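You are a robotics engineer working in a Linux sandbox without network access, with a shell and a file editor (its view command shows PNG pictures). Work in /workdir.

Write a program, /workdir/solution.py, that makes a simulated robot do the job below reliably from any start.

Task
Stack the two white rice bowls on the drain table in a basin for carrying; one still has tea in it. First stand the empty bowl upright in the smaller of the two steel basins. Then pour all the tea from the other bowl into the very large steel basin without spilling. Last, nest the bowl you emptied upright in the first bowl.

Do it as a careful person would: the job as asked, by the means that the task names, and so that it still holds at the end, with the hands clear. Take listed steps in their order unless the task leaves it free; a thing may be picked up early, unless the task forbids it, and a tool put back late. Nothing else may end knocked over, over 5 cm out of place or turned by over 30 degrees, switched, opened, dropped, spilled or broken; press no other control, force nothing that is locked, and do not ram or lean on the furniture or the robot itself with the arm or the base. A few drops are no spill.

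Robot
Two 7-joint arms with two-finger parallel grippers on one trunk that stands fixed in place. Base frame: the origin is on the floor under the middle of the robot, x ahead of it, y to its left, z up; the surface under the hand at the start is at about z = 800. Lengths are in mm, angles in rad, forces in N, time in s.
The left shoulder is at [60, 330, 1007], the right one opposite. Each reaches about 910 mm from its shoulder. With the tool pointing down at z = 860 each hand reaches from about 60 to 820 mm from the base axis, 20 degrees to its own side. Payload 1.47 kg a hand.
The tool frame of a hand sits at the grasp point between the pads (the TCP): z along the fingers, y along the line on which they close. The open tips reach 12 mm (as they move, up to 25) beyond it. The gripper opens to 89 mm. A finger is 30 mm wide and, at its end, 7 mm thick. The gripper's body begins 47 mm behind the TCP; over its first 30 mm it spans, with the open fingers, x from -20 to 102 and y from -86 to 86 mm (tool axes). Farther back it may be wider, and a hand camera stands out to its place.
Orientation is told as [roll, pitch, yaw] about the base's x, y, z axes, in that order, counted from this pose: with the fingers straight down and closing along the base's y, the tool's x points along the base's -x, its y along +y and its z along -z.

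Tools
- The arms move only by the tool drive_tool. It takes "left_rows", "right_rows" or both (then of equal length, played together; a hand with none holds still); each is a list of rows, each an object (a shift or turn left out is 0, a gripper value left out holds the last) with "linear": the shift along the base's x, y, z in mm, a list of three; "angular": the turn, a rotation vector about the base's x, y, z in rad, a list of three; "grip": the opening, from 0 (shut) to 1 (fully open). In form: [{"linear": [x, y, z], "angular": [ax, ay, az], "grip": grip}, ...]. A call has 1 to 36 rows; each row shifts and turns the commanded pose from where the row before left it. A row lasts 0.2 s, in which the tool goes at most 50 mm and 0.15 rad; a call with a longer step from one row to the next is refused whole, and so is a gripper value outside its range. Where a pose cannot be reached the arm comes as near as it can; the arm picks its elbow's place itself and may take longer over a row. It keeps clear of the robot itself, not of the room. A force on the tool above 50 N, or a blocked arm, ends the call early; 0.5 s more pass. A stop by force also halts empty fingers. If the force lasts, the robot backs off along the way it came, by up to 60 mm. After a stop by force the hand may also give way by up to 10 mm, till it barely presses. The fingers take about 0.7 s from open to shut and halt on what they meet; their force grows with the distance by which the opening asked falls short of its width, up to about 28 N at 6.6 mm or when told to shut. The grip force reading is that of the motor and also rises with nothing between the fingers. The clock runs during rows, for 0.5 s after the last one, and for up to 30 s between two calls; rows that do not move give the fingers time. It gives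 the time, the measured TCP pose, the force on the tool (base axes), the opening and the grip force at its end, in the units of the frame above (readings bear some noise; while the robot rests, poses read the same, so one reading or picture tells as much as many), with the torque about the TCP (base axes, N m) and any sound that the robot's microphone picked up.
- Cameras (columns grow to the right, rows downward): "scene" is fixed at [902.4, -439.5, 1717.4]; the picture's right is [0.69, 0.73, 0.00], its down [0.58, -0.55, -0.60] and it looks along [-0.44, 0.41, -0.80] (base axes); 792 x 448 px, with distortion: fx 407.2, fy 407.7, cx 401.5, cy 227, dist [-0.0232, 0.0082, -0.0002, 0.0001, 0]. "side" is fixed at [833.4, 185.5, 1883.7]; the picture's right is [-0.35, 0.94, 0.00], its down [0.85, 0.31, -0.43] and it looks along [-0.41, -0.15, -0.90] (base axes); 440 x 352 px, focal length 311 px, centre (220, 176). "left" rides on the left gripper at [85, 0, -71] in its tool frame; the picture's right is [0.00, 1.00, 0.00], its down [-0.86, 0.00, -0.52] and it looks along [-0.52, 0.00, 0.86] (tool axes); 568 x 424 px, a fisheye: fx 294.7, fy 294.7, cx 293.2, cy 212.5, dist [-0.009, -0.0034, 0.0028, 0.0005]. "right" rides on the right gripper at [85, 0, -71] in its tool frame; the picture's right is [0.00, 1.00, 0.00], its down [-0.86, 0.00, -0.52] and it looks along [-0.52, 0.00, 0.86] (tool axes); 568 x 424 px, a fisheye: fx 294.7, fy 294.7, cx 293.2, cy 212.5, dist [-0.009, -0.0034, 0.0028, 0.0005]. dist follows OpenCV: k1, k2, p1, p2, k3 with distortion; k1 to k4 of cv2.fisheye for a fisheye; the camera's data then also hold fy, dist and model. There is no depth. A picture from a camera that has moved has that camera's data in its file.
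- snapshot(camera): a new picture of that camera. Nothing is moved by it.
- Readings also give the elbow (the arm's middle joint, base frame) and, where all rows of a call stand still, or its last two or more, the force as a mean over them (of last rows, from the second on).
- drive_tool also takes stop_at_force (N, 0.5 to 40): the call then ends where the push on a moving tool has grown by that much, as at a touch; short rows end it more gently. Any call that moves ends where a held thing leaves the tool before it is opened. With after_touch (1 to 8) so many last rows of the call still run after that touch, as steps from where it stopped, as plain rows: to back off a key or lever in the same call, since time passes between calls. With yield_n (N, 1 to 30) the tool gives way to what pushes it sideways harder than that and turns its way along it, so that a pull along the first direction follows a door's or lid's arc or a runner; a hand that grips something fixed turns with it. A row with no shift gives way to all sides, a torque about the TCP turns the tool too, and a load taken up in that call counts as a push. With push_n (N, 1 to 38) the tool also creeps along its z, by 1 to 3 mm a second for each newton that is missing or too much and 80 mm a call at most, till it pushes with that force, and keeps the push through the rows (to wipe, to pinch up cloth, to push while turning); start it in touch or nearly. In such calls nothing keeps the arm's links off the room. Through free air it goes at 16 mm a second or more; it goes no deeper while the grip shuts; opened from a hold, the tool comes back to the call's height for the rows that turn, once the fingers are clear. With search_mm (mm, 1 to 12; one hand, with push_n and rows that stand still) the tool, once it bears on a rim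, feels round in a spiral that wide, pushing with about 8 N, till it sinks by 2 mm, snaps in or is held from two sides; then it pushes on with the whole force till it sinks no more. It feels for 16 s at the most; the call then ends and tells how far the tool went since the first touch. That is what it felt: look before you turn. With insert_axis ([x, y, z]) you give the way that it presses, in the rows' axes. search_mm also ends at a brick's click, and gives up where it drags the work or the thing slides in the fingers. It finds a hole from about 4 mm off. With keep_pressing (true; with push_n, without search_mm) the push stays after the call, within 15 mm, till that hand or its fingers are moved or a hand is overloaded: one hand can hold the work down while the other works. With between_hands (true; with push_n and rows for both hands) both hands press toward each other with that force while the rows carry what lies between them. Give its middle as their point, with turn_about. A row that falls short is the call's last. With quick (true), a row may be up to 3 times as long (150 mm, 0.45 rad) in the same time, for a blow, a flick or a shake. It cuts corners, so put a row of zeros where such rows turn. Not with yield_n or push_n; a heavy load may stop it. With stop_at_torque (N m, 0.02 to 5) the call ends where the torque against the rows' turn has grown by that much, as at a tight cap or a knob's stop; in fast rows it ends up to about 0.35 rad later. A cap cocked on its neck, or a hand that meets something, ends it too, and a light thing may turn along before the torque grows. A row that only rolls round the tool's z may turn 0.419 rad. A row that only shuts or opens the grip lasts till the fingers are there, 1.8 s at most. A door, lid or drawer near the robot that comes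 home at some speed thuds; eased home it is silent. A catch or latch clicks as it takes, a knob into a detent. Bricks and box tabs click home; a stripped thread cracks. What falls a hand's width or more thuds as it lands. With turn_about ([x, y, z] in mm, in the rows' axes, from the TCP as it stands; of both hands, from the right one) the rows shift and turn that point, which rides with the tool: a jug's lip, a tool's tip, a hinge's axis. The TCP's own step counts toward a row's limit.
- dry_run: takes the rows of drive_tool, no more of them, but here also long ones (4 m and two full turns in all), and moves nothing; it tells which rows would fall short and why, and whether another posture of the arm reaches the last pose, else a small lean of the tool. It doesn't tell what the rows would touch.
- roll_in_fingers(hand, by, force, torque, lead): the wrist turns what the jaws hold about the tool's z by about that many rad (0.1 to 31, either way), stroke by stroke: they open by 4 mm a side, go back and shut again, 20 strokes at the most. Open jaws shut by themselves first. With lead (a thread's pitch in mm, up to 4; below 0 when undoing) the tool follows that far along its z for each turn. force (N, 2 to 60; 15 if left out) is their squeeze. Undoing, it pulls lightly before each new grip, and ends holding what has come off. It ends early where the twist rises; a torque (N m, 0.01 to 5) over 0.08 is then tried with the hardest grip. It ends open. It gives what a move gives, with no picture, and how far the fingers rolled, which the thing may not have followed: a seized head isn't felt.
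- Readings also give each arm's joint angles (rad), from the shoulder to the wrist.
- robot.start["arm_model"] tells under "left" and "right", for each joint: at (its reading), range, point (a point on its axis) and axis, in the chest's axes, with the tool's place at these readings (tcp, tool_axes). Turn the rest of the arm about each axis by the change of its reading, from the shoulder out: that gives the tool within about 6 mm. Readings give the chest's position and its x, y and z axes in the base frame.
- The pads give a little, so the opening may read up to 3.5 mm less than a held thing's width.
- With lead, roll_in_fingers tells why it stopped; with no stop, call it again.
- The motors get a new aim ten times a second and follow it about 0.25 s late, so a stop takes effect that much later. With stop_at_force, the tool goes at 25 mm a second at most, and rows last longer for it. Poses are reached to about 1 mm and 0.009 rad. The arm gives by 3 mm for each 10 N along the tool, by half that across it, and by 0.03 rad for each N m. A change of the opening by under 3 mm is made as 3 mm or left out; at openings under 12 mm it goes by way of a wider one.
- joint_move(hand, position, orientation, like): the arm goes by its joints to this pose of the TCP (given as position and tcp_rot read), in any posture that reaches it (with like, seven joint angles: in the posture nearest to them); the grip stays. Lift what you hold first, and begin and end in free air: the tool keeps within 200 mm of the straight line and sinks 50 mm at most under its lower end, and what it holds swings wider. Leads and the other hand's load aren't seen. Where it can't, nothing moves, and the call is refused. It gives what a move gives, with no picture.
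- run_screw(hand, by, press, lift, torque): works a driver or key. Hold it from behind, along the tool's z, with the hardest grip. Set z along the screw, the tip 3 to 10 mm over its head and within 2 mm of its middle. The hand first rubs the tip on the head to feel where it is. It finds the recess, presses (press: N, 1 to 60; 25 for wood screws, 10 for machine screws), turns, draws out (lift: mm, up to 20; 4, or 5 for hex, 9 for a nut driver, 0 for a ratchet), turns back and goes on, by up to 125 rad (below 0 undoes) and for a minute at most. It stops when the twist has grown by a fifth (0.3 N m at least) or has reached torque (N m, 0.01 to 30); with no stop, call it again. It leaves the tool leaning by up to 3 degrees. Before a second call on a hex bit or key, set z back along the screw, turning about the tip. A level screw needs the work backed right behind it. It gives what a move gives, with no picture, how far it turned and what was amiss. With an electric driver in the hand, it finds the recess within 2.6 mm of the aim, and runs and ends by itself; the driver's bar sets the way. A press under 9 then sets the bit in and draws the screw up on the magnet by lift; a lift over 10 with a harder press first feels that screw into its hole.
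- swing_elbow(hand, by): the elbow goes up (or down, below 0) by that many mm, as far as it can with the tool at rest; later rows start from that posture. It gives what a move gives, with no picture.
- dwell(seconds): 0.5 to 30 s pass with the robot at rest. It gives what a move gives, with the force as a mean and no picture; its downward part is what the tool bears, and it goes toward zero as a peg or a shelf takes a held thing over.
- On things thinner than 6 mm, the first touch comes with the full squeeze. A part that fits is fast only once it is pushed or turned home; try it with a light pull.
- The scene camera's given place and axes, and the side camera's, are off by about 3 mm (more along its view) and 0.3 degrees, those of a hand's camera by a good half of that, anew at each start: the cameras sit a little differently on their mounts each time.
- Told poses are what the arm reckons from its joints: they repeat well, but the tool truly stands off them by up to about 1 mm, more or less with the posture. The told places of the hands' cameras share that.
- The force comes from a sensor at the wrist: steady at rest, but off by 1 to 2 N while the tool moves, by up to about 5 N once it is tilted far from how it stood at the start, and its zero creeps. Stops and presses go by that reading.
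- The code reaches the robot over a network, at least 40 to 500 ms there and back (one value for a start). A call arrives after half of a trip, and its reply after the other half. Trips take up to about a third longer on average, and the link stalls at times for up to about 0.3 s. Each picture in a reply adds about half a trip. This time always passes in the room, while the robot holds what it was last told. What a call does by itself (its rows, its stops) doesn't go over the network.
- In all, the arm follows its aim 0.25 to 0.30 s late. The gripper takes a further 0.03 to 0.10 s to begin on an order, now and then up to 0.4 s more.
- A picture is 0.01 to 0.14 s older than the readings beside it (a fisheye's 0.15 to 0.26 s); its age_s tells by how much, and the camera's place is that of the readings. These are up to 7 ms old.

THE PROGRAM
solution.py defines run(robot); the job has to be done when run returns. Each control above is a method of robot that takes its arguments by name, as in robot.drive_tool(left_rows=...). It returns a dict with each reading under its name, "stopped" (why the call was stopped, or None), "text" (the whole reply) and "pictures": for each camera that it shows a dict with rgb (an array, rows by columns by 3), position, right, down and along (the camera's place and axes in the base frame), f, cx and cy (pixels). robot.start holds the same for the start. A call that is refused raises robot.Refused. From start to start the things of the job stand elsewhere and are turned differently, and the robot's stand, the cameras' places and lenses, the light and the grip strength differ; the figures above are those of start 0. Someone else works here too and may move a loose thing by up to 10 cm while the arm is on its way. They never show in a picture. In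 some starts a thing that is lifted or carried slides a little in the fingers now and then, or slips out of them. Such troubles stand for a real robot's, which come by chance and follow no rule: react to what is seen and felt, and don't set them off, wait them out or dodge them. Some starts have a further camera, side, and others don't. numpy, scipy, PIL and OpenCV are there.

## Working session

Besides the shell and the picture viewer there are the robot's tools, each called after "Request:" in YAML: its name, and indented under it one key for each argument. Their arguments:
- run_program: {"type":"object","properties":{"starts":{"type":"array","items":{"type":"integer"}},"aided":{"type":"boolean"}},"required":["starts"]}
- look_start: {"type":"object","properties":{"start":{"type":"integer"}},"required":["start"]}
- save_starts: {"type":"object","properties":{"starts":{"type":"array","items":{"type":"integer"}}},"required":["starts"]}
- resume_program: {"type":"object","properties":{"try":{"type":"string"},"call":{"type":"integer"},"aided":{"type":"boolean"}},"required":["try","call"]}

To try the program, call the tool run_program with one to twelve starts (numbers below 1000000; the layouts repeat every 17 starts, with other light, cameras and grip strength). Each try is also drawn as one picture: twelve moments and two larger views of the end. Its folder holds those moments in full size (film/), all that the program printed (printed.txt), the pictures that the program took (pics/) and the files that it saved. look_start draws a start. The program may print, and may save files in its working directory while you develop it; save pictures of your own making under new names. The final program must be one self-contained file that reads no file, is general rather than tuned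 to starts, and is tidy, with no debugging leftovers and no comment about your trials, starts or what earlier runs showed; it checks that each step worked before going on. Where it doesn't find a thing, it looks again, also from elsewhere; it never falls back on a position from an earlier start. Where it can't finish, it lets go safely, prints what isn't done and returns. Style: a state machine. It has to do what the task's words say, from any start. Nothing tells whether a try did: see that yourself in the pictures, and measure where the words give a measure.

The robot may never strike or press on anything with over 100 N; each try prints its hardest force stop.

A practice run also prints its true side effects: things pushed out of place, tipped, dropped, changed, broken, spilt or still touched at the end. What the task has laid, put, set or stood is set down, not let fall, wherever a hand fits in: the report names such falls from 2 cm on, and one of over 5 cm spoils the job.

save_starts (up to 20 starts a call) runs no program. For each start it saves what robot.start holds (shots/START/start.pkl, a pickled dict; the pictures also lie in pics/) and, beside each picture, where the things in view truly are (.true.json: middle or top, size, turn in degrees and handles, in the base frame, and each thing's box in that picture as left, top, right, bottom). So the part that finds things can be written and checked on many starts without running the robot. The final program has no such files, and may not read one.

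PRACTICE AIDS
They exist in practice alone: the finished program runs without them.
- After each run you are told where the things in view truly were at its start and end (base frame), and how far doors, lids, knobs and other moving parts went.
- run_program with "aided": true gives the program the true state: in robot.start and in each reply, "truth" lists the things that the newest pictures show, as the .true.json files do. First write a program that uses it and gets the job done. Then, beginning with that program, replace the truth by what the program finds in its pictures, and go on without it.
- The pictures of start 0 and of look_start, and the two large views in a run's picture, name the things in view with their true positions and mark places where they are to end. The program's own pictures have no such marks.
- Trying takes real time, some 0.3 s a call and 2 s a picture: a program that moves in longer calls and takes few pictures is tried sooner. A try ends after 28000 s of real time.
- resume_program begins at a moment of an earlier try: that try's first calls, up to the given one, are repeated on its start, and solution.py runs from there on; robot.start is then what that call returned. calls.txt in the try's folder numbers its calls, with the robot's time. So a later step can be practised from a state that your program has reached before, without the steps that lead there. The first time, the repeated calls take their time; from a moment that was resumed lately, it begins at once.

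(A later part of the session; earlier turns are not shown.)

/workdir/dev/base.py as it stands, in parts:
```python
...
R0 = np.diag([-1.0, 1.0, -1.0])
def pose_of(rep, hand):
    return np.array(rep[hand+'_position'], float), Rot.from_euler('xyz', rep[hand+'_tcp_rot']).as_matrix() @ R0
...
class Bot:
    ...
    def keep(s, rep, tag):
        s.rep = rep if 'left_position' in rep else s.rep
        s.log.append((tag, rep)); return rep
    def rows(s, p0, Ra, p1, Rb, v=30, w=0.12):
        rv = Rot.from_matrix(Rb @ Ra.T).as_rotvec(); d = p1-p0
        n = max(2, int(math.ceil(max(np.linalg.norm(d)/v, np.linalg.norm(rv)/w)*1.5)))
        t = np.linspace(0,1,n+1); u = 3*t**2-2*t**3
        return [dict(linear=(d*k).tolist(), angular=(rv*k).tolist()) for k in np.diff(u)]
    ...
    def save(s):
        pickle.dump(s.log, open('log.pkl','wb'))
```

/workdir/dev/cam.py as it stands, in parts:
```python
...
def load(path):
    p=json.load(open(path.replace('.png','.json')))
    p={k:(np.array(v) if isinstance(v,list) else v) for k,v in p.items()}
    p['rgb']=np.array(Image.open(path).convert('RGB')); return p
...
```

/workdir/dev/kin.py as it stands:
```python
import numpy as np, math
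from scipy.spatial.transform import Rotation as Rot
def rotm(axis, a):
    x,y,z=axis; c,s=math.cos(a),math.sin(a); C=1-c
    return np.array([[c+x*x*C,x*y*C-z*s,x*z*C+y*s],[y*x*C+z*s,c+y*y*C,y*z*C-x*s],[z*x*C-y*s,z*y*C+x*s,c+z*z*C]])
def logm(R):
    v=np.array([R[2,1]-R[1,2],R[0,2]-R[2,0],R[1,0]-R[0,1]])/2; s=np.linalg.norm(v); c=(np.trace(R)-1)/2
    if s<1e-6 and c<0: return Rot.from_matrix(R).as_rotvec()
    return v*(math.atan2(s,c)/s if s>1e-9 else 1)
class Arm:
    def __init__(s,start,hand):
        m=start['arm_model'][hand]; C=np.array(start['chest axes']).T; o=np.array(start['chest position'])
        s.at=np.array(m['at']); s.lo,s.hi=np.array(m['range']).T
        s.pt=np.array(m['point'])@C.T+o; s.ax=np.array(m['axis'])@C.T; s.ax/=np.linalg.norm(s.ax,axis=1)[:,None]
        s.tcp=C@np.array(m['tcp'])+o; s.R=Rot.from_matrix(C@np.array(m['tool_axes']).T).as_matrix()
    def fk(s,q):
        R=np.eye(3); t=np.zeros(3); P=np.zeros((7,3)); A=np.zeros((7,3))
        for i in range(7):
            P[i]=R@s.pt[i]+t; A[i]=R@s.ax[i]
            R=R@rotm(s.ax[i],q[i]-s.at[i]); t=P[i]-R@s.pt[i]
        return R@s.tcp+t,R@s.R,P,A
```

```bash
cd /workdir && cat > dev/plan.py <<'E'
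UP=np.array([0,0,1.0]); WALL=math.radians(17); TIP=25.0; DEPTH=20.0
def rz(a): return rotm((0,0,1),a)
def heading(a): return np.array([math.cos(a),math.sin(a),0])
def wrap(a): return (a+math.pi)%(2*math.pi)-math.pi
def pinch(side,lean,depth=DEPTH):
    z=np.array([-math.sin(WALL),0,-math.cos(WALL)]); y=side*np.array([math.cos(WALL),0,-math.sin(WALL)])
    R=np.c_[np.cross(y,z),y,z]@rotm((0,1,0),lean)
    return np.array([58,0,0])+z*(depth-10)-R[:,2]*(TIP-10),R
def tool_for(c,Rb,g): return c+Rb@g[0],Rb@g[1]
def tilted(lip,az,tilt,beta=0):
    Rz=rz(az); out=Rz@heading(math.pi+beta)
    Rb=rotm(np.cross(UP,out),tilt)@Rz
    return lip-Rb@heading(math.pi+beta)*60.5,Rb
def track(a,q,poses):
    worst=9; trav=0; info=None
    for p,R in poses:
        q0=q
        for _ in range(3):
            pp,RR,P,A=a.fk(q); e=np.r_[(p-pp)/300,logm(R@RR.T)]
            if _ and np.abs(e).max()<0.003: break
            J=np.r_[np.cross(A,pp-P).T/300,A.T]
            q=q+J.T@np.linalg.solve(J@J.T+1e-3*np.eye(6),e)
        m=dict(err=1.5-np.abs(e).max()/0.03,reach=(649-np.linalg.norm(P[4]-P[0]))/50,lim=np.minimum(q-a.lo,a.hi-q).min()/0.4,low=(min(P[3,2],P[4,2],P[6,2])-930)/60,jump=(0.9-np.abs(q-q0).max())/0.4)
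        k=min(m,key=m.get)
        if m[k]<worst: worst=m[k]; info=k
        trav+=np.linalg.norm(q-q0)
        if worst<0: break
    return q,worst,trav,info
def between(a,b,yaw_extra=0):
    (p0,Ra),(p1,Rb)=a,b
    D=Rb@Ra.T; yaw=wrap(math.atan2(D[1,0]-D[0,1],D[0,0]+D[1,1]))+yaw_extra
    rest=logm(rz(-yaw)@D)
    return lambda t:(p0+(p1-p0)*t,rz(yaw*t)@Rot.from_rotvec(rest*t).as_matrix()@Ra)
def extent(f):
    ps=[f(t) for t in np.linspace(0,1,9)]
    return sum(np.linalg.norm(b[0]-a[0]) for a,b in zip(ps,ps[1:])),sum(np.linalg.norm(logm(b[1]@a[1].T)) for a,b in zip(ps,ps[1:]))
def sample(f,mm=50,rad=0.2):
    d,r=extent(f); n=max(1,math.ceil(max(d/mm,r/rad)))
    return [f(t) for t in np.linspace(0,1,n+1)[1:]]
E
cat > dev/plantest.py <<'E'
import sys; sys.path.insert(0,'dev')
from kin import *; from base import pose_of; import pickle,json,time
exec(open('dev/plan.py').read())
np.set_printoptions(precision=2,suppress=True,linewidth=160)
for i in range(17):
    s=pickle.load(open(f'shots/{i}/start.pkl','rb')); T=json.load(open(f'shots/{i}/pics/000_scene.true.json'))['things']
    bowls=sorted([t['centre'] for t in T if t['name']=='white rice bowl'],key=lambda c:c[1])
    e,t=[np.array([*b[:2],821.]) for b in bowls]
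    sm=np.array([*[x for x in T if x['name']=='steel basin'][0]['centre'][:2],858.]); bg=np.array([*[x for x in T if x['name']=='big steel basin'][0]['centre'][:2],887.])
    t0=time.time()
    for job,c in (('empty',e),('tea',t)):
      out=[]
      for h in ('left','right'):
        a=Arm(s,h); sh=a.pt[0]; res=[]
        for side in (1,-1):
          for off in (0,-0.5,0.5):
            g=pinch(side,0); az=math.atan2(*(sh-c)[1::-1])+off
            hov=tool_for(c+UP*130,rz(az),g); gr=tool_for(c,rz(az),g)
            best=None
            for ex in (0,-2*math.pi,2*math.pi):
                q,w,tr,inf=track(a,np.array(s[h+'_joint angles']),sample(between(pose_of(s,h),hov,ex))+sample(between(hov,gr))+[hov])
                if best is None or w>best[1]: best=(q,w,tr,inf)
            q,w,tr,inf=best
            if w<0: continue
            cur=hov; pz=None
            if job=='tea':
                bb=None
                for paz in np.arange(-3,3.1,0.5):
                    A=az+paz
                    f=lambda t:tool_for(*tilted(bg+UP*(20-30*t)-heading(A)*(60-90*t),A,1.75*t),g)
                    top=tool_for(bg+UP*70,rz(A),g)
                    q2,w2,tr2,inf2=track(a,q,sample(between(hov,top))+sample(f)+sample(f)[::-1]+[top])
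                    if bb is None or min(w2,1)-0.03*tr2>bb[0]-(9 if bb[2]<0 else 0) and w2>0: bb=(min(w2,1)-0.03*tr2,q2,w2,inf2,top,paz)
                _,q,w2,inf2,cur,pz=bb
                if w2<w: w,inf=w2,'pour '+inf2
                if w<0: continue
            bb=None
            for o2 in (0,-0.5,0.5,-1,1):
                A=math.atan2(*(sh-sm)[1::-1])+o2
                top=tool_for(sm+UP*100,rz(A),g)
                q2,w2,tr2,inf2=track(a,q,sample(between(cur,top))+sample(between(top,tool_for(sm,rz(A),g))))
                if bb is None or w2>bb[0]: bb=(w2,inf2)
            if bb[0]<w: w,inf=bb[0],'place '+bb[1]
            res.append((round(w,2),side,off,None if pz is None else float(pz),inf))
        res.sort(key=lambda r:-r[0]); out.append((h,[(float(r[0]),)+r[1:] for r in res[:1]]))
      print(i,job,out)
print(time.time()-t0)
E
python3 dev/plantest.py
```

```text
0 empty [('left', [(0.29, 1, 0, None, 'reach')]), ('right', [(0.65, 1, 0, None, 'low')])]
0 tea [('left', [(0.21, 1, 0, 1.0, 'reach')]), ('right', [(0.0, -1, 0, -2.5, 'reach')])]
1 empty [('left', [(0.65, 1, 0, None, 'low')]), ('right', [(-1.17, 1, 0, None, 'place err')])]
1 tea [('left', [(0.65, 1, 0, 1.0, 'place lim')]), ('right', [(-0.02, -1, -0.5, -1.0, 'place lim')])]
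2 empty [('left', [(0.65, 1, 0, None, 'low')]), ('right', [(0.65, 1, 0, None, 'low')])]
2 tea [('left', [(0.65, 1, 0, 1.0, 'low')]), ('right', [(0.65, 1, 0, 1.5, 'low')])]
3 empty [('left', [(0.65, 1, 0, None, 'low')]), ('right', [(0.65, 1, 0, None, 'low')])]
3 tea [('left', [(0.65, 1, 0, 1.0, 'low')]), ('right', [(0.65, 1, 0, 1.0, 'low')])]
4 empty [('left', [(0.65, 1, 0, None, 'low')]), ('right', [(0.65, 1, 0, None, 'low')])]
4 tea [('left', [(0.65, 1, 0, 1.0, 'low')]), ('right', [(0.47, -1, 0, 1.0, 'reach')])]
5 empty [('left', [(0.65, 1, 0, None, 'low')]), ('right', [(0.65, 1, 0, None, 'low')])]
5 tea [('left', [(0.65, 1, 0, 1.0, 'low')]), ('right', [(0.31, -1, 0, -1.0, 'reach')])]
6 empty [('left', [(0.65, 1, 0, None, 'low')]), ('right', [(0.65, 1, 0, None, 'low')])]
6 tea [('left', [(0.65, 1, 0, 1.0, 'low')]), ('right', [(0.65, 1, 0, 1.5, 'low')])]
7 empty [('left', []), ('right', [(0.65, 1, 0, None, 'low')])]
7 tea [('left', [(0.01, 1, 0, 1.0, 'pour reach')]), ('right', [])]
8 empty [('left', [(0.14, 1, 0, None, 'reach')]), ('right', [(0.65, 1, 0, None, 'low')])]
8 tea [('left', [(0.65, 1, 0, 1.0, 'low')]), ('right', [(0.65, 1, 0, 1.0, 'low')])]
9 empty [('left', []), ('right', [(0.65, 1, 0, None, 'low')])]
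9 tea [('left', []), ('right', [(0.65, 1, 0, 1.0, 'low')])]
10 empty [('left', [(0.65, 1, 0, None, 'low')]), ('right', [(0.65, 1, 0, None, 'low')])]
10 tea [('left', [(0.65, 1, 0, 1.0, 'low')]), ('right', [(0.65, 1, 0, 1.0, 'low')])]
11 empty [('left', [(0.65, 1, 0.5, None, 'low')]), ('right', [(0.65, 1, 0, None, 'low')])]
11 tea [('left', [(0.65, -1, 0, -2.0, 'low')]), ('right', [])]
12 empty [('left', [(0.65, 1, 0, None, 'low')]), ('right', [(0.65, 1, 0, None, 'low')])]
12 tea [('left', [(0.65, 1, 0, 1.0, 'low')]), ('right', [(0.65, 1, 0, 1.5, 'low')])]
13 empty [('left', [(0.65, 1, 0, None, 'low')]), ('right', [(0.65, 1, 0, None, 'low')])]
13 tea [('left', [(0.65, 1, 0, 1.0, 'low')]), ('right', [(0.65, 1, 0, 1.0, 'low')])]
14 empty [('left', [(0.65, 1, 0, None, 'low')]), ('right', [(0.65, 1, 0, None, 'low')])]
14 tea [('left', [(0.65, 1, 0, 0.5, 'low')]), ('right', [(0.65, 1, 0, 1.0, 'low')])]
15 empty [('left', [(0.65, 1, 0, None, 'low')]), ('right', [(0.65, 1, 0, None, 'low')])]
15 tea [('left', [(0.65, 1, 0, 1.0, 'low')]), ('right', [(0.65, 1, 0, 1.5, 'low')])]
16 empty [('left', [(0.65, 1, 0, None, 'low')]), ('right', [(0.65, 1, 0, None, 'low')])]
16 tea [('left', [(0.65, 1, 0, 1.0, 'low')]), ('right', [(0.65, 1, 0, 1.0, 'low')])]
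1.9388575553894043
```

```bash
cd /workdir && (cat dev/base.py dev/kin.py dev/plan.py; cat <<'E'
class B2(Bot):
    def play(s,hand,f,v=30,w=0.09,grip=None,tag='',**kw):
        d,r=extent(f); n=max(2,math.ceil(1.5*max(d/v,r/w))); n=min(n,36)
        t=np.linspace(0,1,n+1)[1:]; u=3*t**2-2*t**3
        p0,Ra=pose_of(s.rep,hand); rows=[]
        for k in u:
            p,R=f(k); rows.append(dict(linear=(p-p0).tolist(),angular=logm(R@Ra.T).tolist())); p0,Ra=p,R
        if grip is not None: rows[0]['grip']=grip
        rep=s.keep(s.r.drive_tool(**{hand+'_rows':rows},**kw),tag); s.say(hand,tag,(p,R)); return rep
    def say(s,hand,tag,goal=None):
        rep=s.rep; pp,RR=pose_of(rep,hand)
        extra=[l for l in rep['text'].split('\n') if not l.startswith(('left_','right_','chest','time_s'))]
        print(tag,rep['time_s'],pp,'' if goal is None else ('err',np.round(pp-goal[0],1),round(float(np.linalg.norm(logm(RR@goal[1].T))),3)),rep['stopped'],'F',rep[hand+'_wrist_force'],'M',rep[hand+'_moment'],'open',rep[hand+'_opening'],rep[hand+'_grip_force'],extra)
    def to(s,hand,goal,ex=0,**kw): return s.play(hand,between(pose_of(s.rep,hand),goal,ex),**kw)
    def grip(s,hand,g):
        s.keep(s.r.drive_tool(**{hand+'_rows':[dict(grip=g),{},{}]}),'grip'); s.say(hand,'grip')
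    def snap(s,cam):
        r=s.keep(s.r.snapshot(camera=cam),'snap')
        print('   snap',cam,[(t['name'][-5:],t['centre'],t['tilt'],t['foot_top_z'],{k:v for k,v in t.items() if k not in('name','centre','tilt','foot_top_z','size','yaw')}) for t in r['truth'] if t['name'] in('white rice bowl',)])
def run(robot):
    b=B2(robot); T=robot.start['truth']; h='left'; a=Arm(robot.start,h); sh=a.pt[0]
    bowls=sorted([t['centre'] for t in T if t['name']=='white rice bowl'],key=lambda c:c[1])
    e,t=[np.array([*x[:2],821.]) for x in bowls]
    sm=np.array([*[x for x in T if x['name']=='steel basin'][0]['centre'][:2],858.]); bg=np.array([*[x for x in T if x['name']=='big steel basin'][0]['centre'][:2],887.])
    b.to('right',(np.array([250,-520,1200.]),rz(-0.5)@R0),tag='park')
    p=np.array([sm[0],0.5*(sm[1]+bg[1])+30,850.])
    b.to(h,(p+UP*200,R0),grip=0,tag='tip')
    b.to(h,(p,R0),tag='tip'); b.snap(h)
    b.to(h,(p-UP*40,R0),v=4,stop_at_force=4,tag='touch')
    b.to(h,(p+UP*200,R0),tag='up')
    g=pinch(1,0)
    for job,c in (('empty',e),('tea',t)):
        az=math.atan2(*(sh-c)[1::-1])
        b.to(h,tool_for(c+UP*110,rz(az),g),grip=0.36,tag='hover'); b.snap(h)
        b.to(h,tool_for(c+UP*45,rz(az),g),tag='near'); b.snap(h)
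        b.to(h,tool_for(c,rz(az),g),v=5,stop_at_force=5,tag='down'); b.snap(h)
        b.grip(h,0); b.snap(h)
        b.to(h,tool_for(c+UP*150,rz(az),g),v=12,tag='lift'); b.snap(h)
        b.keep(robot.dwell(seconds=1),'dwell'); b.say(h,'dwell')
        if job=='tea':
            A=az+1.0
            b.to(h,tool_for(bg+UP*80,rz(A),g),v=18,w=0.05,tag='carry'); b.snap(h)
            f=lambda t:tool_for(*tilted(bg+UP*(20-30*t)-heading(A)*(60-90*t),A,1.75*t),g)
            b.to(h,f(0),v=10,tag='lower')
            for k in range(4):
                b.play(h,lambda t:f((k+t)/4),w=0.03,tag='pour'); b.snap(h)
            b.snap('scene')
            b.keep(robot.dwell(seconds=2),'dwell'); b.say(h,'dwell')
            b.play(h,lambda t:f(1-t),tag='back'); b.snap(h)
            b.to(h,tool_for(bg+UP*80,rz(A),g),v=18,tag='up')
        A=math.atan2(*(sh-sm)[1::-1])
        b.to(h,tool_for(sm+UP*110,rz(A),g),v=18,w=0.06,tag='carry'); b.snap(h)
        b.to(h,tool_for(sm+UP*35,rz(A),g),v=12,tag='lower'); b.snap(h)
        b.to(h,tool_for(sm-UP*8,rz(A),g),v=3,stop_at_force=2.5,tag='set'); b.snap(h)
        b.grip(h,0.25); b.snap(h)
        p,R=pose_of(b.rep,h)
        b.to(h,(p-R[:,2]*40,R),v=8,tag='out')
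        b.to(h,(p+UP*140,R),tag='away'); b.snap(h)
    b.snap('scene')
    b.save()
E
) > solution.py
cat > dev/mont.py <<'E'
import sys,glob
from PIL import Image, ImageDraw
import numpy as np
# usage: mont.py cols scale gain files...
cols,sc,gain=int(sys.argv[1]),float(sys.argv[2]),float(sys.argv[3]); fs=sys.argv[4:]
w,h=int(568*sc),int(424*sc)
W=Image.new('RGB',(w*cols,h*((len(fs)+cols-1)//cols)))
for j,f in enumerate(fs):
    im=Image.open(f).convert('RGB'); im=Image.fromarray(np.clip(np.array(im)*gain,0,255).astype(np.uint8)); im.thumbnail((w,h),Image.LANCZOS)
    ImageDraw.Draw(im).text((3,3),f.split('/')[-1],fill=(255,255,0)); W.paste(im,((j%cols)*w,(j//cols)*h))
W.save('/workdir/pics/m.png')
E
```

```text
(no output)
```

Request:
run_program:
  starts: [2]
  aided: true

```text
start 2: the program ran to its end; ended at 156 s after 67 calls; force stops 0; side effects: none; picture: runs/003_start2/film.png
truly, at the start (base frame, mm): white rice bowl middle [643.0, -158.0, 795.0], turned 135.0 degrees; steel basin middle [370.0, 193.0, 829.0], turned 55.0 degrees; white rice bowl middle [718.0, 41.0, 795.0], turned 117.0 degrees; big steel basin middle [340.0, -190.0, 843.0], turned -90.0 degrees; bowl top [643.0, -158.0, 777.0], turned 135.0 degrees
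truly, at the end (base frame, mm): white rice bowl middle [370.0, 192.0, 831.0], turned 153.0 degrees; steel basin middle [366.0, 195.0, 829.0], turned 55.0 degrees; white rice bowl middle [367.0, 193.0, 845.0], turned 116.0 degrees; big steel basin middle [340.0, -190.0, 843.0], turned -90.0 degrees; bowl top [370.0, 192.0, 813.0], turned 153.0 degrees
0, -193.0, 876.0], 4, [843.0, 908.0], {})]
up 131.8 [ 290.1 -222.3  972.9] ('err', array([-0.4,  0.6,  1.1]), 0.006) None F [0.1, 0.0, -1.8] M [-0.01, 0.1, 0.0] open 5.6 27.3 ["left joints allow a turn about the tool's z of: [3.491, -3.316]"]
carry 139.9 [316.3 217.  972.3] ('err', array([ 0.7, -0. , -0.5]), 0.008) None F [0.4, 0.3, -2.9] M [0.01, 0.08, -0.02] open 5.6 27.8 ["left joints allow a turn about the tool's z of: [2.443, -5.585]"]
   snap left [(' bowl', [364.0, 198.0, 831.0], 0, [804.0, 857.0], {}), (' bowl', [369.0, 192.0, 936.0], 4, [904.0, 969.0], {})]
lower 143.3 [315.  216.5 897.7] ('err', array([-0.6, -0.5, -0.1]), 0.006) None F [0.8, 0.1, -2.1] M [0.04, 0.17, -0.01] open 5.6 27.1 ["left joints allow a turn about the tool's z of: [2.269, -5.411]"]
   snap left [(' bowl', [364.0, 198.0, 831.0], 0, [804.0, 857.0], {}), (' bowl', [367.0, 192.0, 863.0], 4, [830.0, 895.0], {})]
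set 146.8 [315.2 216.6 883. ] ('err', array([-0.4, -0.4, 28.2]), 0.007) stopped in row 11 (left hand): the force on the tool changed by as much as was asked; the commanded pose now lies on the row's line, as far along as the tool got F [0.5, 0.4, -2.1] M [0.0, 0.14, -0.02] open 5.6 27.1 ["left joints allow a turn about the tool's z of: [2.269, -5.236]", "stopped in row 11 (left hand): the force on the tool changed by as much as was asked; the commanded pose now lies on the row's line, as far along as the tool got"]
   snap left [(' bowl', [369.0, 192.0, 831.0], 0, [804.0, 857.0], {}), (' bowl', [368.0, 192.0, 848.0], 4, [815.0, 880.0], {})]
grip 149.1 [315.3 216.7 882.7]  None F [0.6, 0.3, -0.9] M [-0.01, 0.05, -0.01] open 22.0 0.0 ["left joints allow a turn about the tool's z of: [2.269, -5.236]"]
   snap left [(' bowl', [370.0, 192.0, 831.0], 0, [804.0, 857.0], {}), (' bowl', [367.0, 193.0, 845.0], 6, [809.0, 880.0], {})]
out 152.3 [304.9 221.  921.2] ('err', array([ 0.3, -0.3,  0.2]), 0.0) None F [0.5, 0.3, -0.7] M [-0.03, 0.06, -0.03] open 22.0 0.0 ["left joints allow a turn about the tool's z of: [2.443, -5.585]"]
away 154.3 [ 315.2  216.9 1022.3] ('err', array([-0.1,  0.2, -0.4]), 0.0) None F [0.7, 0.3, -0.8] M [-0.03, 0.08, -0.02] open 22.0 0.1 ["left joints allow a turn about the tool's z of: [2.967, -5.585]"]
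   snap left [(' bowl', [370.0, 192.0, 831.0], 0, [804.0, 857.0], {}), (' bowl', [367.0, 193.0, 845.0], 6, [809.0, 880.0], {})]
   snap scene [(' bowl', [370.0, 192.0, 831.0], 0, [804.0, 857.0], {}), (' bowl', [367.0, 193.0, 845.0], 6, [809.0, 880.0], {})]
```

```bash
cd /workdir && sed -e 's/\["left joints allow[^]]*\]"\]//; s/"left joints allow[^]]*\]",//; s/array//g; s/the force on the tool changed.*got F/ F/' runs/003_start2/printed.txt | cut -c1-170 | head -62; ls runs/003_start2/pics/*left.png | wc -l; python3 dev/mont.py 5 0.6 1.4 $(ls runs/003_start2/pics/*left.png | tail -n +2 | head -25)
```

```text
park 4.3 [ 249.8 -520.6 1199.7] ('err', ([-0.2, -0.6, -0.3]), 0.004) None F [-0.1, 0.2, 0.1] M [-0.03, -0.02, 0.0] open 88.9 0.1 ["right joints allow a turn about the too
tip 7.4 [ 369.5   31.8 1050. ] ('err', ([-0.5,  0.3,  0. ]), 0.0) None F [0.1, -0.2, 0.7] M [0.03, 0.01, 0.0] open 0.0 22.4 
tip 10.5 [370.1  31.8 849.7] ('err', ([ 0.1,  0.3, -0.3]), 0.003) None F [0.2, 0.1, 0.3] M [-0.01, 0.04, 0.0] open 0.0 23.0 
   snap left [(' bowl', [643.0, -158.0, 795.0], 0, [768.0, 821.0], {}), (' bowl', [718.0, 41.0, 795.0], 0, [768.0, 821.0], {})]
touch 14.1 [370.4  31.7 824.3] ('err', ([ 0.4,  0.2, 14.3]), 0.002) stopped in row 11 (left hand):  F [0.2, -0.1, 0.4] M [0.02, 0.02, 0.0] open 0.0 22.6 [ "stopped in row
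up 17.4 [ 370.5   31.3 1049.7] ('err', ([ 0.5, -0.2, -0.3]), 0.002) None F [0.6, -0.2, -0.2] M [0.02, 0.1, 0.0] open 0.0 22.5 
hover 21.6 [ 597.4 -119.9  936.1] ('err', ([-0. , -0.1,  0.3]), 0.006) None F [0.8, 0.1, -0.6] M [0.0, 0.11, -0.02] open 31.8 0.0 
   snap left [(' bowl', [643.0, -158.0, 795.0], 0, [768.0, 821.0], {}), (' bowl', [718.0, 41.0, 795.0], 0, [768.0, 821.0], {})]
near 23.8 [ 597.4 -119.9  870.2] ('err', ([-0. , -0.1, -0.6]), 0.006) None F [0.4, 0.0, -0.6] M [0.01, 0.04, 0.0] open 31.8 0.1 
   snap left [(' bowl', [643.0, -158.0, 795.0], 0, [768.0, 821.0], {}), (' bowl', [718.0, 41.0, 795.0], 0, [768.0, 821.0], {})]
down 28.1 [ 597.3 -120.   826.3] ('err', ([-0.1, -0.2,  0.5]), 0.004) None F [0.6, -0.1, -0.3] M [0.03, 0.09, -0.02] open 31.8 0.0 
   snap left [(' bowl', [643.0, -158.0, 795.0], 0, [768.0, 821.0], {}), (' bowl', [718.0, 41.0, 795.0], 0, [768.0, 821.0], {})]
grip 30.5 [ 597.8 -120.6  828.8]  None F [1.1, -0.2, 2.4] M [-0.2, -0.16, -0.02] open 5.9 27.4 
   snap left [(' bowl', [643.0, -158.0, 795.0], 2, [767.0, 824.0], {}), (' bowl', [718.0, 41.0, 795.0], 0, [768.0, 821.0], {})]
lift 35.8 [ 597.6 -118.8  973.5] ('err', ([ 0.2,  1. , -2.3]), 0.013) None F [0.9, 0.4, -2.0] M [0.01, 0.18, -0.03] open 5.6 27.1 
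   snap left [(' bowl', [643.0, -155.0, 937.0], 4, [906.0, 969.0], {}), (' bowl', [718.0, 41.0, 795.0], 0, [768.0, 821.0], {})]
dwell 38.2 [ 597.6 -118.8  973.3]  None F [0.8, 0.5, -2.0] M [0.02, 0.18, -0.03] open 5.6 27.4 []
carry 46.4 [315.6 217.4 973.4] ('err', ([-0. ,  0.4,  0.6]), 0.007) None F [0.5, 0.1, -2.3] M [0.04, 0.12, -0.01] open 5.6 27.7 
   snap left [(' bowl', [369.0, 195.0, 937.0], 4, [906.0, 968.0], {}), (' bowl', [718.0, 41.0, 795.0], 0, [768.0, 821.0], {})]
lower 49.9 [315.6 217.2 897.7] ('err', ([-0. ,  0.2, -0.1]), 0.006) None F [0.7, -0.1, -2.1] M [0.07, 0.16, 0.0] open 5.6 27.5 
   snap left [(' bowl', [369.0, 195.0, 862.0], 4, [832.0, 893.0], {}), (' bowl', [718.0, 41.0, 795.0], 0, [768.0, 821.0], {})]
set 54.5 [315.9 217.  867.2] ('err', ([ 0.3, -0. , 12.4]), 0.004) stopped in row 16 (left hand):  F [0.7, 0.3, -1.8] M [0.0, 0.16, -0.02] open 5.6 27.3 [ "stopped in row 
   snap left [(' bowl', [370.0, 195.0, 832.0], 3, [802.0, 862.0], {}), (' bowl', [718.0, 41.0, 795.0], 0, [768.0, 821.0], {})]
grip 56.8 [316.2 216.9 868.3]  None F [2.2, -0.4, 0.9] M [0.0, 0.1, -0.02] open 21.7 0.1 
   snap left [(' bowl', [365.0, 197.0, 831.0], 0, [804.0, 857.0], {}), (' bowl', [718.0, 41.0, 795.0], 0, [768.0, 821.0], {})]
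out 59.9 [305.  221.8 906. ] ('err', ([-0.4,  0.1, -0.5]), 0.0) None F [0.8, 0.2, -0.9] M [-0.01, 0.09, -0.03] open 22.0 0.0 
away 62.0 [ 316.   216.5 1007.8] ('err', ([-0.2, -0.4, -0.5]), 0.002) None F [0.6, 0.1, -0.7] M [0.02, 0.06, -0.01] open 22.0 0.0 
   snap left [(' bowl', [364.0, 198.0, 831.0], 0, [804.0, 857.0], {}), (' bowl', [718.0, 41.0, 795.0], 0, [768.0, 821.0], {})]
hover 67.4 [664.   64.6 935.8] ('err', ([ 0.4, -0.3,  0. ]), 0.003) None F [0.6, 0.4, -0.8] M [-0.04, 0.07, -0.02] open 31.8 0.1 
   snap left [(' bowl', [364.0, 198.0, 831.0], 0, [804.0, 857.0], {}), (' bowl', [718.0, 41.0, 795.0], 0, [768.0, 821.0], {})]
near 69.6 [663.5  65.1 870.1] ('err', ([-0.1,  0.2, -0.7]), 0.003) None F [0.5, 0.3, -0.7] M [-0.01, 0.06, -0.02] open 31.8 0.1 
   snap left [(' bowl', [364.0, 198.0, 831.0], 0, [804.0, 857.0], {}), (' bowl', [718.0, 41.0, 795.0], 0, [768.0, 821.0], {})]
down 74.0 [663.5  65.5 826. ] ('err', ([-0.1,  0.6,  0.2]), 0.003) None F [0.7, 0.4, -0.8] M [-0.02, 0.08, -0.02] open 31.8 0.0 
   snap left [(' bowl', [364.0, 198.0, 831.0], 0, [804.0, 857.0], {}), (' bowl', [718.0, 41.0, 795.0], 0, [768.0, 821.0], {})]
grip 76.3 [663.8  64.8 828.3]  None F [1.1, -0.6, 1.9] M [-0.11, -0.24, -0.01] open 5.6 27.4 
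   snap left [(' bowl', [364.0, 198.0, 831.0], 0, [804.0, 857.0], {}), (' bowl', [717.0, 40.0, 795.0], 2, [766.0, 824.0], {})]
lift 81.5 [663.5  65.9 973.3] ('err', ([-0.1,  1. , -2.5]), 0.013) None F [0.6, 0.3, -2.7] M [0.04, 0.18, -0.02] open 5.6 27.5 
   snap left [(' bowl', [364.0, 198.0, 831.0], 0, [804.0, 857.0], {}), (' bowl', [715.0, 41.0, 937.0], 5, [904.0, 970.0], {})]
dwell 83.9 [663.5  65.8 973.2]  None F [0.5, 0.3, -2.6] M [0.04, 0.18, -0.02] open 5.6 27.1 []
carry 92.0 [ 290.5 -223.4  972.2] ('err', ([ 0. , -0.5,  0.4]), 0.008) None F [0.3, -0.4, -2.8] M [0.05, 0.13, 0.02] open 5.6 27.4 
   snap left [(' bowl', [364.0, 198.0, 831.0], 0, [804.0, 857.0], {}), (' bowl', [339.0, -193.0, 937.0], 4, [904.0, 970.0], {})]
lower 95.5 [ 289.2 -223.1  911.3] ('err', ([-0.8,  0.1, -0.5]), 0.008) None F [0.3, 0.1, -2.7] M [-0.04, 0.14, 0.01] open 5.6 27.5 
pour 100.8 [ 282.7 -228.8  955. ] ('err', ([ 0.3, -0.6,  0.3]), 0.001) None F [0.4, -0.1, -1.4] M [-0.02, 0.1, 0.0] open 5.6 27.2 
   snap left [(' bowl', [364.0, 198.0, 831.0], 0, [804.0, 857.0], {}), (' bowl', [314.0, -209.0, 898.0], 29, [833.0, 964.0], {})]
pour 106.7 [ 292.  -221.6  987.5] ('err', ([0.5, 0.6, 0.4]), 0.004) None F [0.5, 0.7, 0.1] M [-0.03, -0.08, 0.03] open 5.6 27.6 
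   snap left [(' bowl', [364.0, 198.0, 831.0], 0, [804.0, 857.0], {}), (' bowl', [301.0, -218.0, 921.0], 54, [835.0, 1006.0], {})]
pour 112.5 [ 311.5 -209.  1001.8] ('err', ([-0.6, -0.5,  0.1]), 0.002) None F [0.9, 1.4, 1.0] M [0.05, -0.26, 0.09] open 5.6 26.4 
   snap left [(' bowl', [364.0, 198.0, 831.0], 0, [804.0, 857.0], {}), (' bowl', [296.0, -221.0, 937.0], 79, [847.0, 1026.0], {})]
pour 118.3 [ 337.  -191.9  995. ] ('err', ([0.3, 0.3, 0.8]), 0.005) None F [0.9, 1.9, 1.3] M [0.22, -0.43, 0.18] open 5.6 27.8 
   snap left [(' bowl', [364.0, 198.0, 831.0], 0, [804.0, 857.0], {}), (' bowl', [300.0, -218.0, 944.0], 104, [854.0, 1034.0], {})]
   snap scene [(' bowl', [364.0, 198.0, 831.0], 0, [804.0, 857.0], {}), (' bowl', [300.0, -218.0, 944.0], 104, [854.0, 1034.0], {})]
dwell 122.2 [ 337.  -191.9  994.7]  None F [0.9, 1.8, 1.4] M [0.22, -0.44, 0.16] open 5.6 26.9 []
back 129.1 [ 290.3 -223.9  911.1] ('err', ([ 0.3, -0.7, -0.7]), 0.006) None F [0.5, -0.2, -2.4] M [0.04, 0.13, 0.02] open 5.6 26.8 
   snap left [(' bowl', [364.0, 198.0, 831.0], 0, [804.0, 857.0], {}), (' bowl', [339.0, -193.0, 876.0], 4, [843.0, 908.0], {})]
up 131.8 [ 290.1 -222.3  972.9] ('err', ([-0.4,  0.6,  1.1]), 0.006) None F [0.1, 0.0, -1.8] M [-0.01, 0.1, 0.0] open 5.6 27.3 
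carry 139.9 [316.3 217.  972.3] ('err', ([ 0.7, -0. , -0.5]), 0.008) None F [0.4, 0.3, -2.9] M [0.01, 0.08, -0.02] open 5.6 27.8 
   snap left [(' bowl', [364.0, 198.0, 831.0], 0, [804.0, 857.0], {}), (' bowl', [369.0, 192.0, 936.0], 4, [904.0, 969.0], {})]
lower 143.3 [315.  216.5 897.7] ('err', ([-0.6, -0.5, -0.1]), 0.006) None F [0.8, 0.1, -2.1] M [0.04, 0.17, -0.01] open 5.6 27.1 
   snap left [(' bowl', [364.0, 198.0, 831.0], 0, [804.0, 857.0], {}), (' bowl', [367.0, 192.0, 863.0], 4, [830.0, 895.0], {})]
set 146.8 [315.2 216.6 883. ] ('err', ([-0.4, -0.4, 28.2]), 0.007) stopped in row 11 (left hand):  F [0.5, 0.4, -2.1] M [0.0, 0.14, -0.02] open 5.6 27.1 [ "stopped in row
   snap left [(' bowl', [369.0, 192.0, 831.0], 0, [804.0, 857.0], {}), (' bowl', [368.0, 192.0, 848.0], 4, [815.0, 880.0], {})]
grip 149.1 [315.3 216.7 882.7]  None F [0.6, 0.3, -0.9] M [-0.01, 0.05, -0.01] open 22.0 0.0 
28
```

View /workdir/pics/m.png

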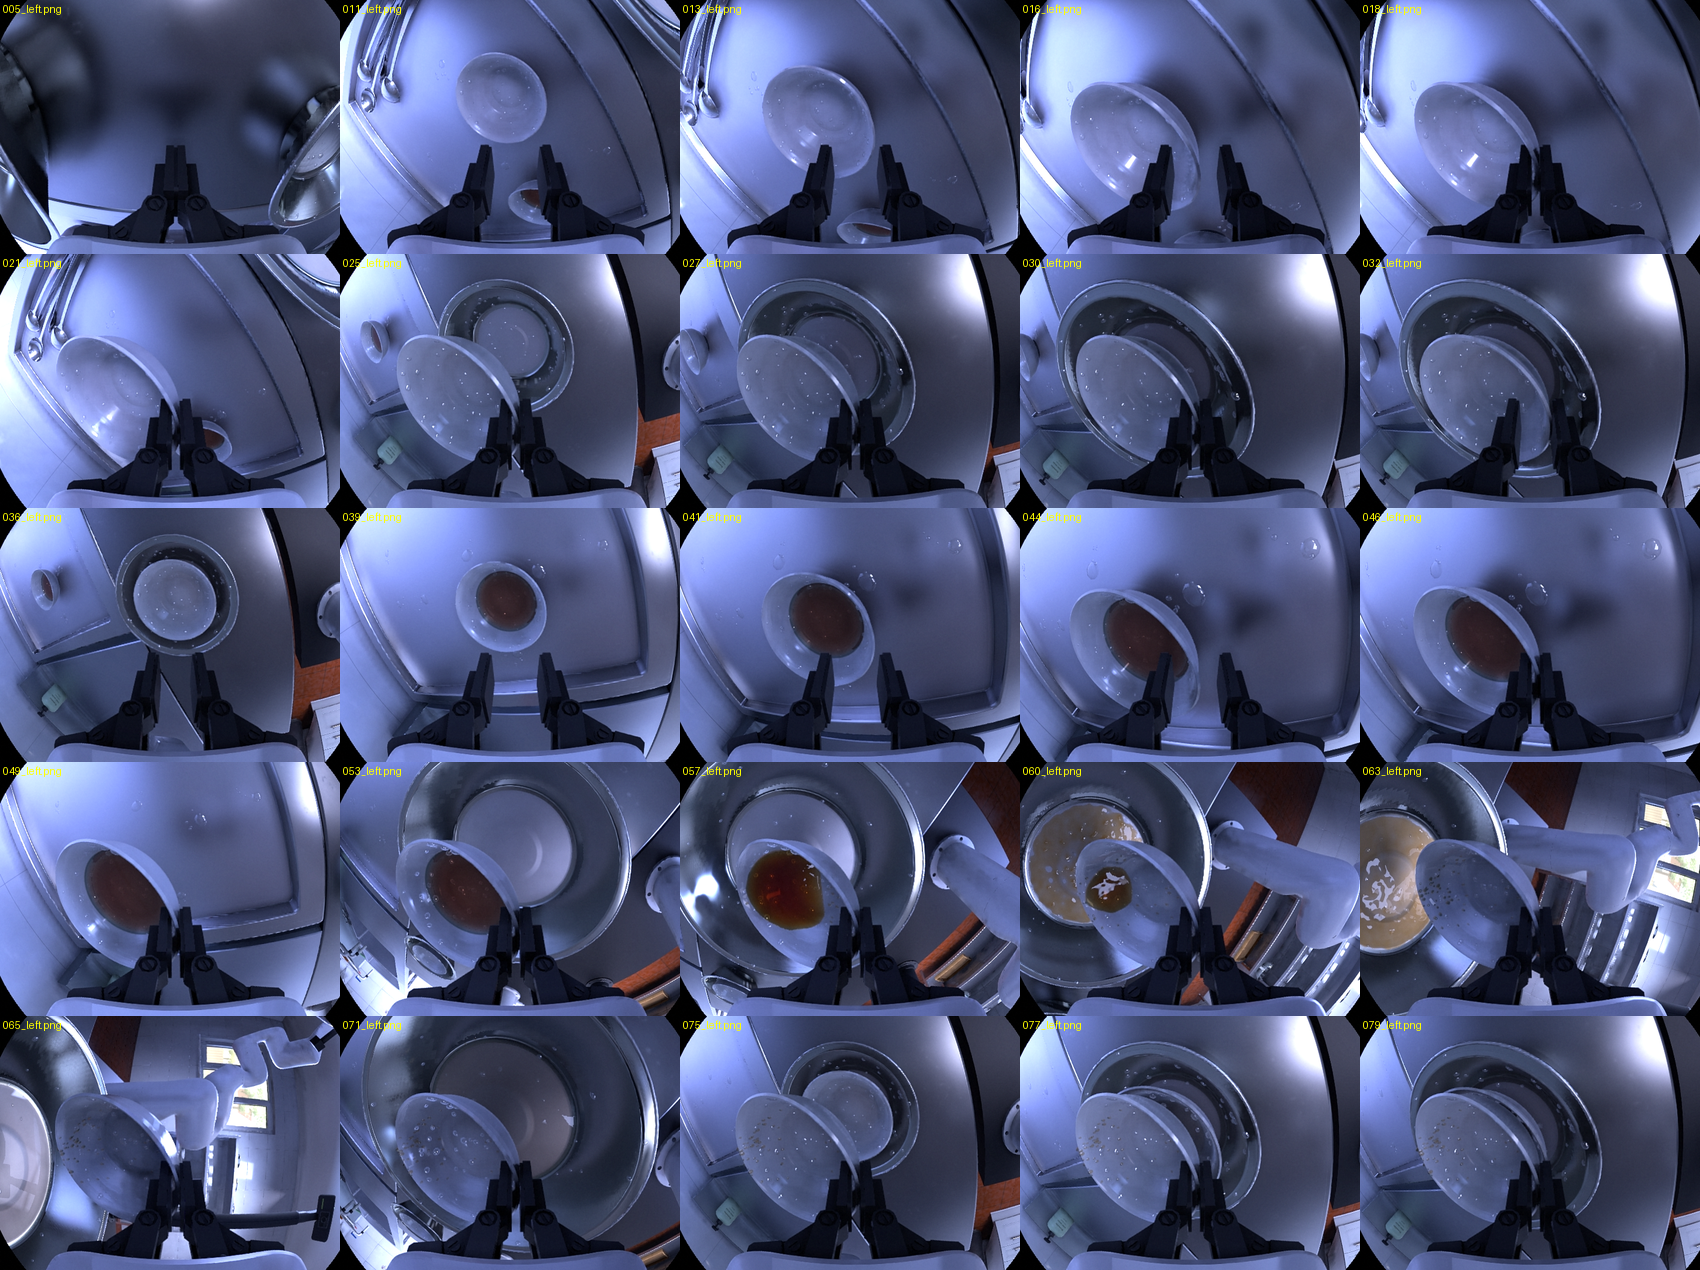

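Request:
save_starts:
  starts: [17,18,19,20,21,22,23,24,25,26,27,28,29,30,31,32,33,34,35,36]

```text
shots/17: start.pkl, pics/000_scene.true.json, pics/000_right.true.json, pics/000_left.true.json, pics/000_side.true.json
shots/18: start.pkl, pics/000_scene.true.json, pics/000_right.true.json, pics/000_left.true.json, pics/000_side.true.json
shots/19: start.pkl, pics/000_scene.true.json, pics/000_right.true.json, pics/000_left.true.json, pics/000_side.true.json
shots/20: start.pkl, pics/000_scene.true.json, pics/000_right.true.json, pics/000_left.true.json, pics/000_side.true.json
shots/21: start.pkl, pics/000_scene.true.json, pics/000_right.true.json, pics/000_left.true.json, pics/000_side.true.json
shots/22: start.pkl, pics/000_scene.true.json, pics/000_right.true.json, pics/000_left.true.json, pics/000_side.true.json
shots/23: start.pkl, pics/000_scene.true.json, pics/000_right.true.json, pics/000_left.true.json, pics/000_side.true.json
shots/24: start.pkl, pics/000_scene.true.json, pics/000_right.true.json, pics/000_left.true.json, pics/000_side.true.json
shots/25: start.pkl, pics/000_scene.true.json, pics/000_right.true.json, pics/000_left.true.json, pics/000_side.true.json
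shots/26: start.pkl, pics/000_scene.true.json, pics/000_right.true.json, pics/000_left.true.json, pics/000_side.true.json
shots/27: start.pkl, pics/000_scene.true.json, pics/000_right.true.json, pics/000_left.true.json, pics/000_side.true.json
shots/28: start.pkl, pics/000_scene.true.json, pics/000_right.true.json, pics/000_left.true.json, pics/000_side.true.json
shots/29: start.pkl, pics/000_scene.true.json, pics/000_right.true.json, pics/000_left.true.json, pics/000_side.true.json
shots/30: start.pkl, pics/000_scene.true.json, pics/000_right.true.json, pics/000_left.true.json, pics/000_side.true.json
shots/31: start.pkl, pics/000_scene.true.json, pics/000_right.true.json, pics/000_left.true.json, pics/000_side.true.json
shots/32: start.pkl, pics/000_scene.true.json, pics/000_right.true.json, pics/000_left.true.json, pics/000_side.true.json
shots/33: start.pkl, pics/000_scene.true.json, pics/000_right.true.json, pics/000_left.true.json, pics/000_side.true.json
shots/34: start.pkl, pics/000_scene.true.json, pics/000_right.true.json, pics/000_left.true.json, pics/000_side.true.json
shots/35: start.pkl, pics/000_scene.true.json, pics/000_right.true.json, pics/000_left.true.json, pics/000_side.true.json
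shots/36: start.pkl, pics/000_scene.true.json, pics/000_right.true.json, pics/000_left.true.json, pics/000_side.true.json
```

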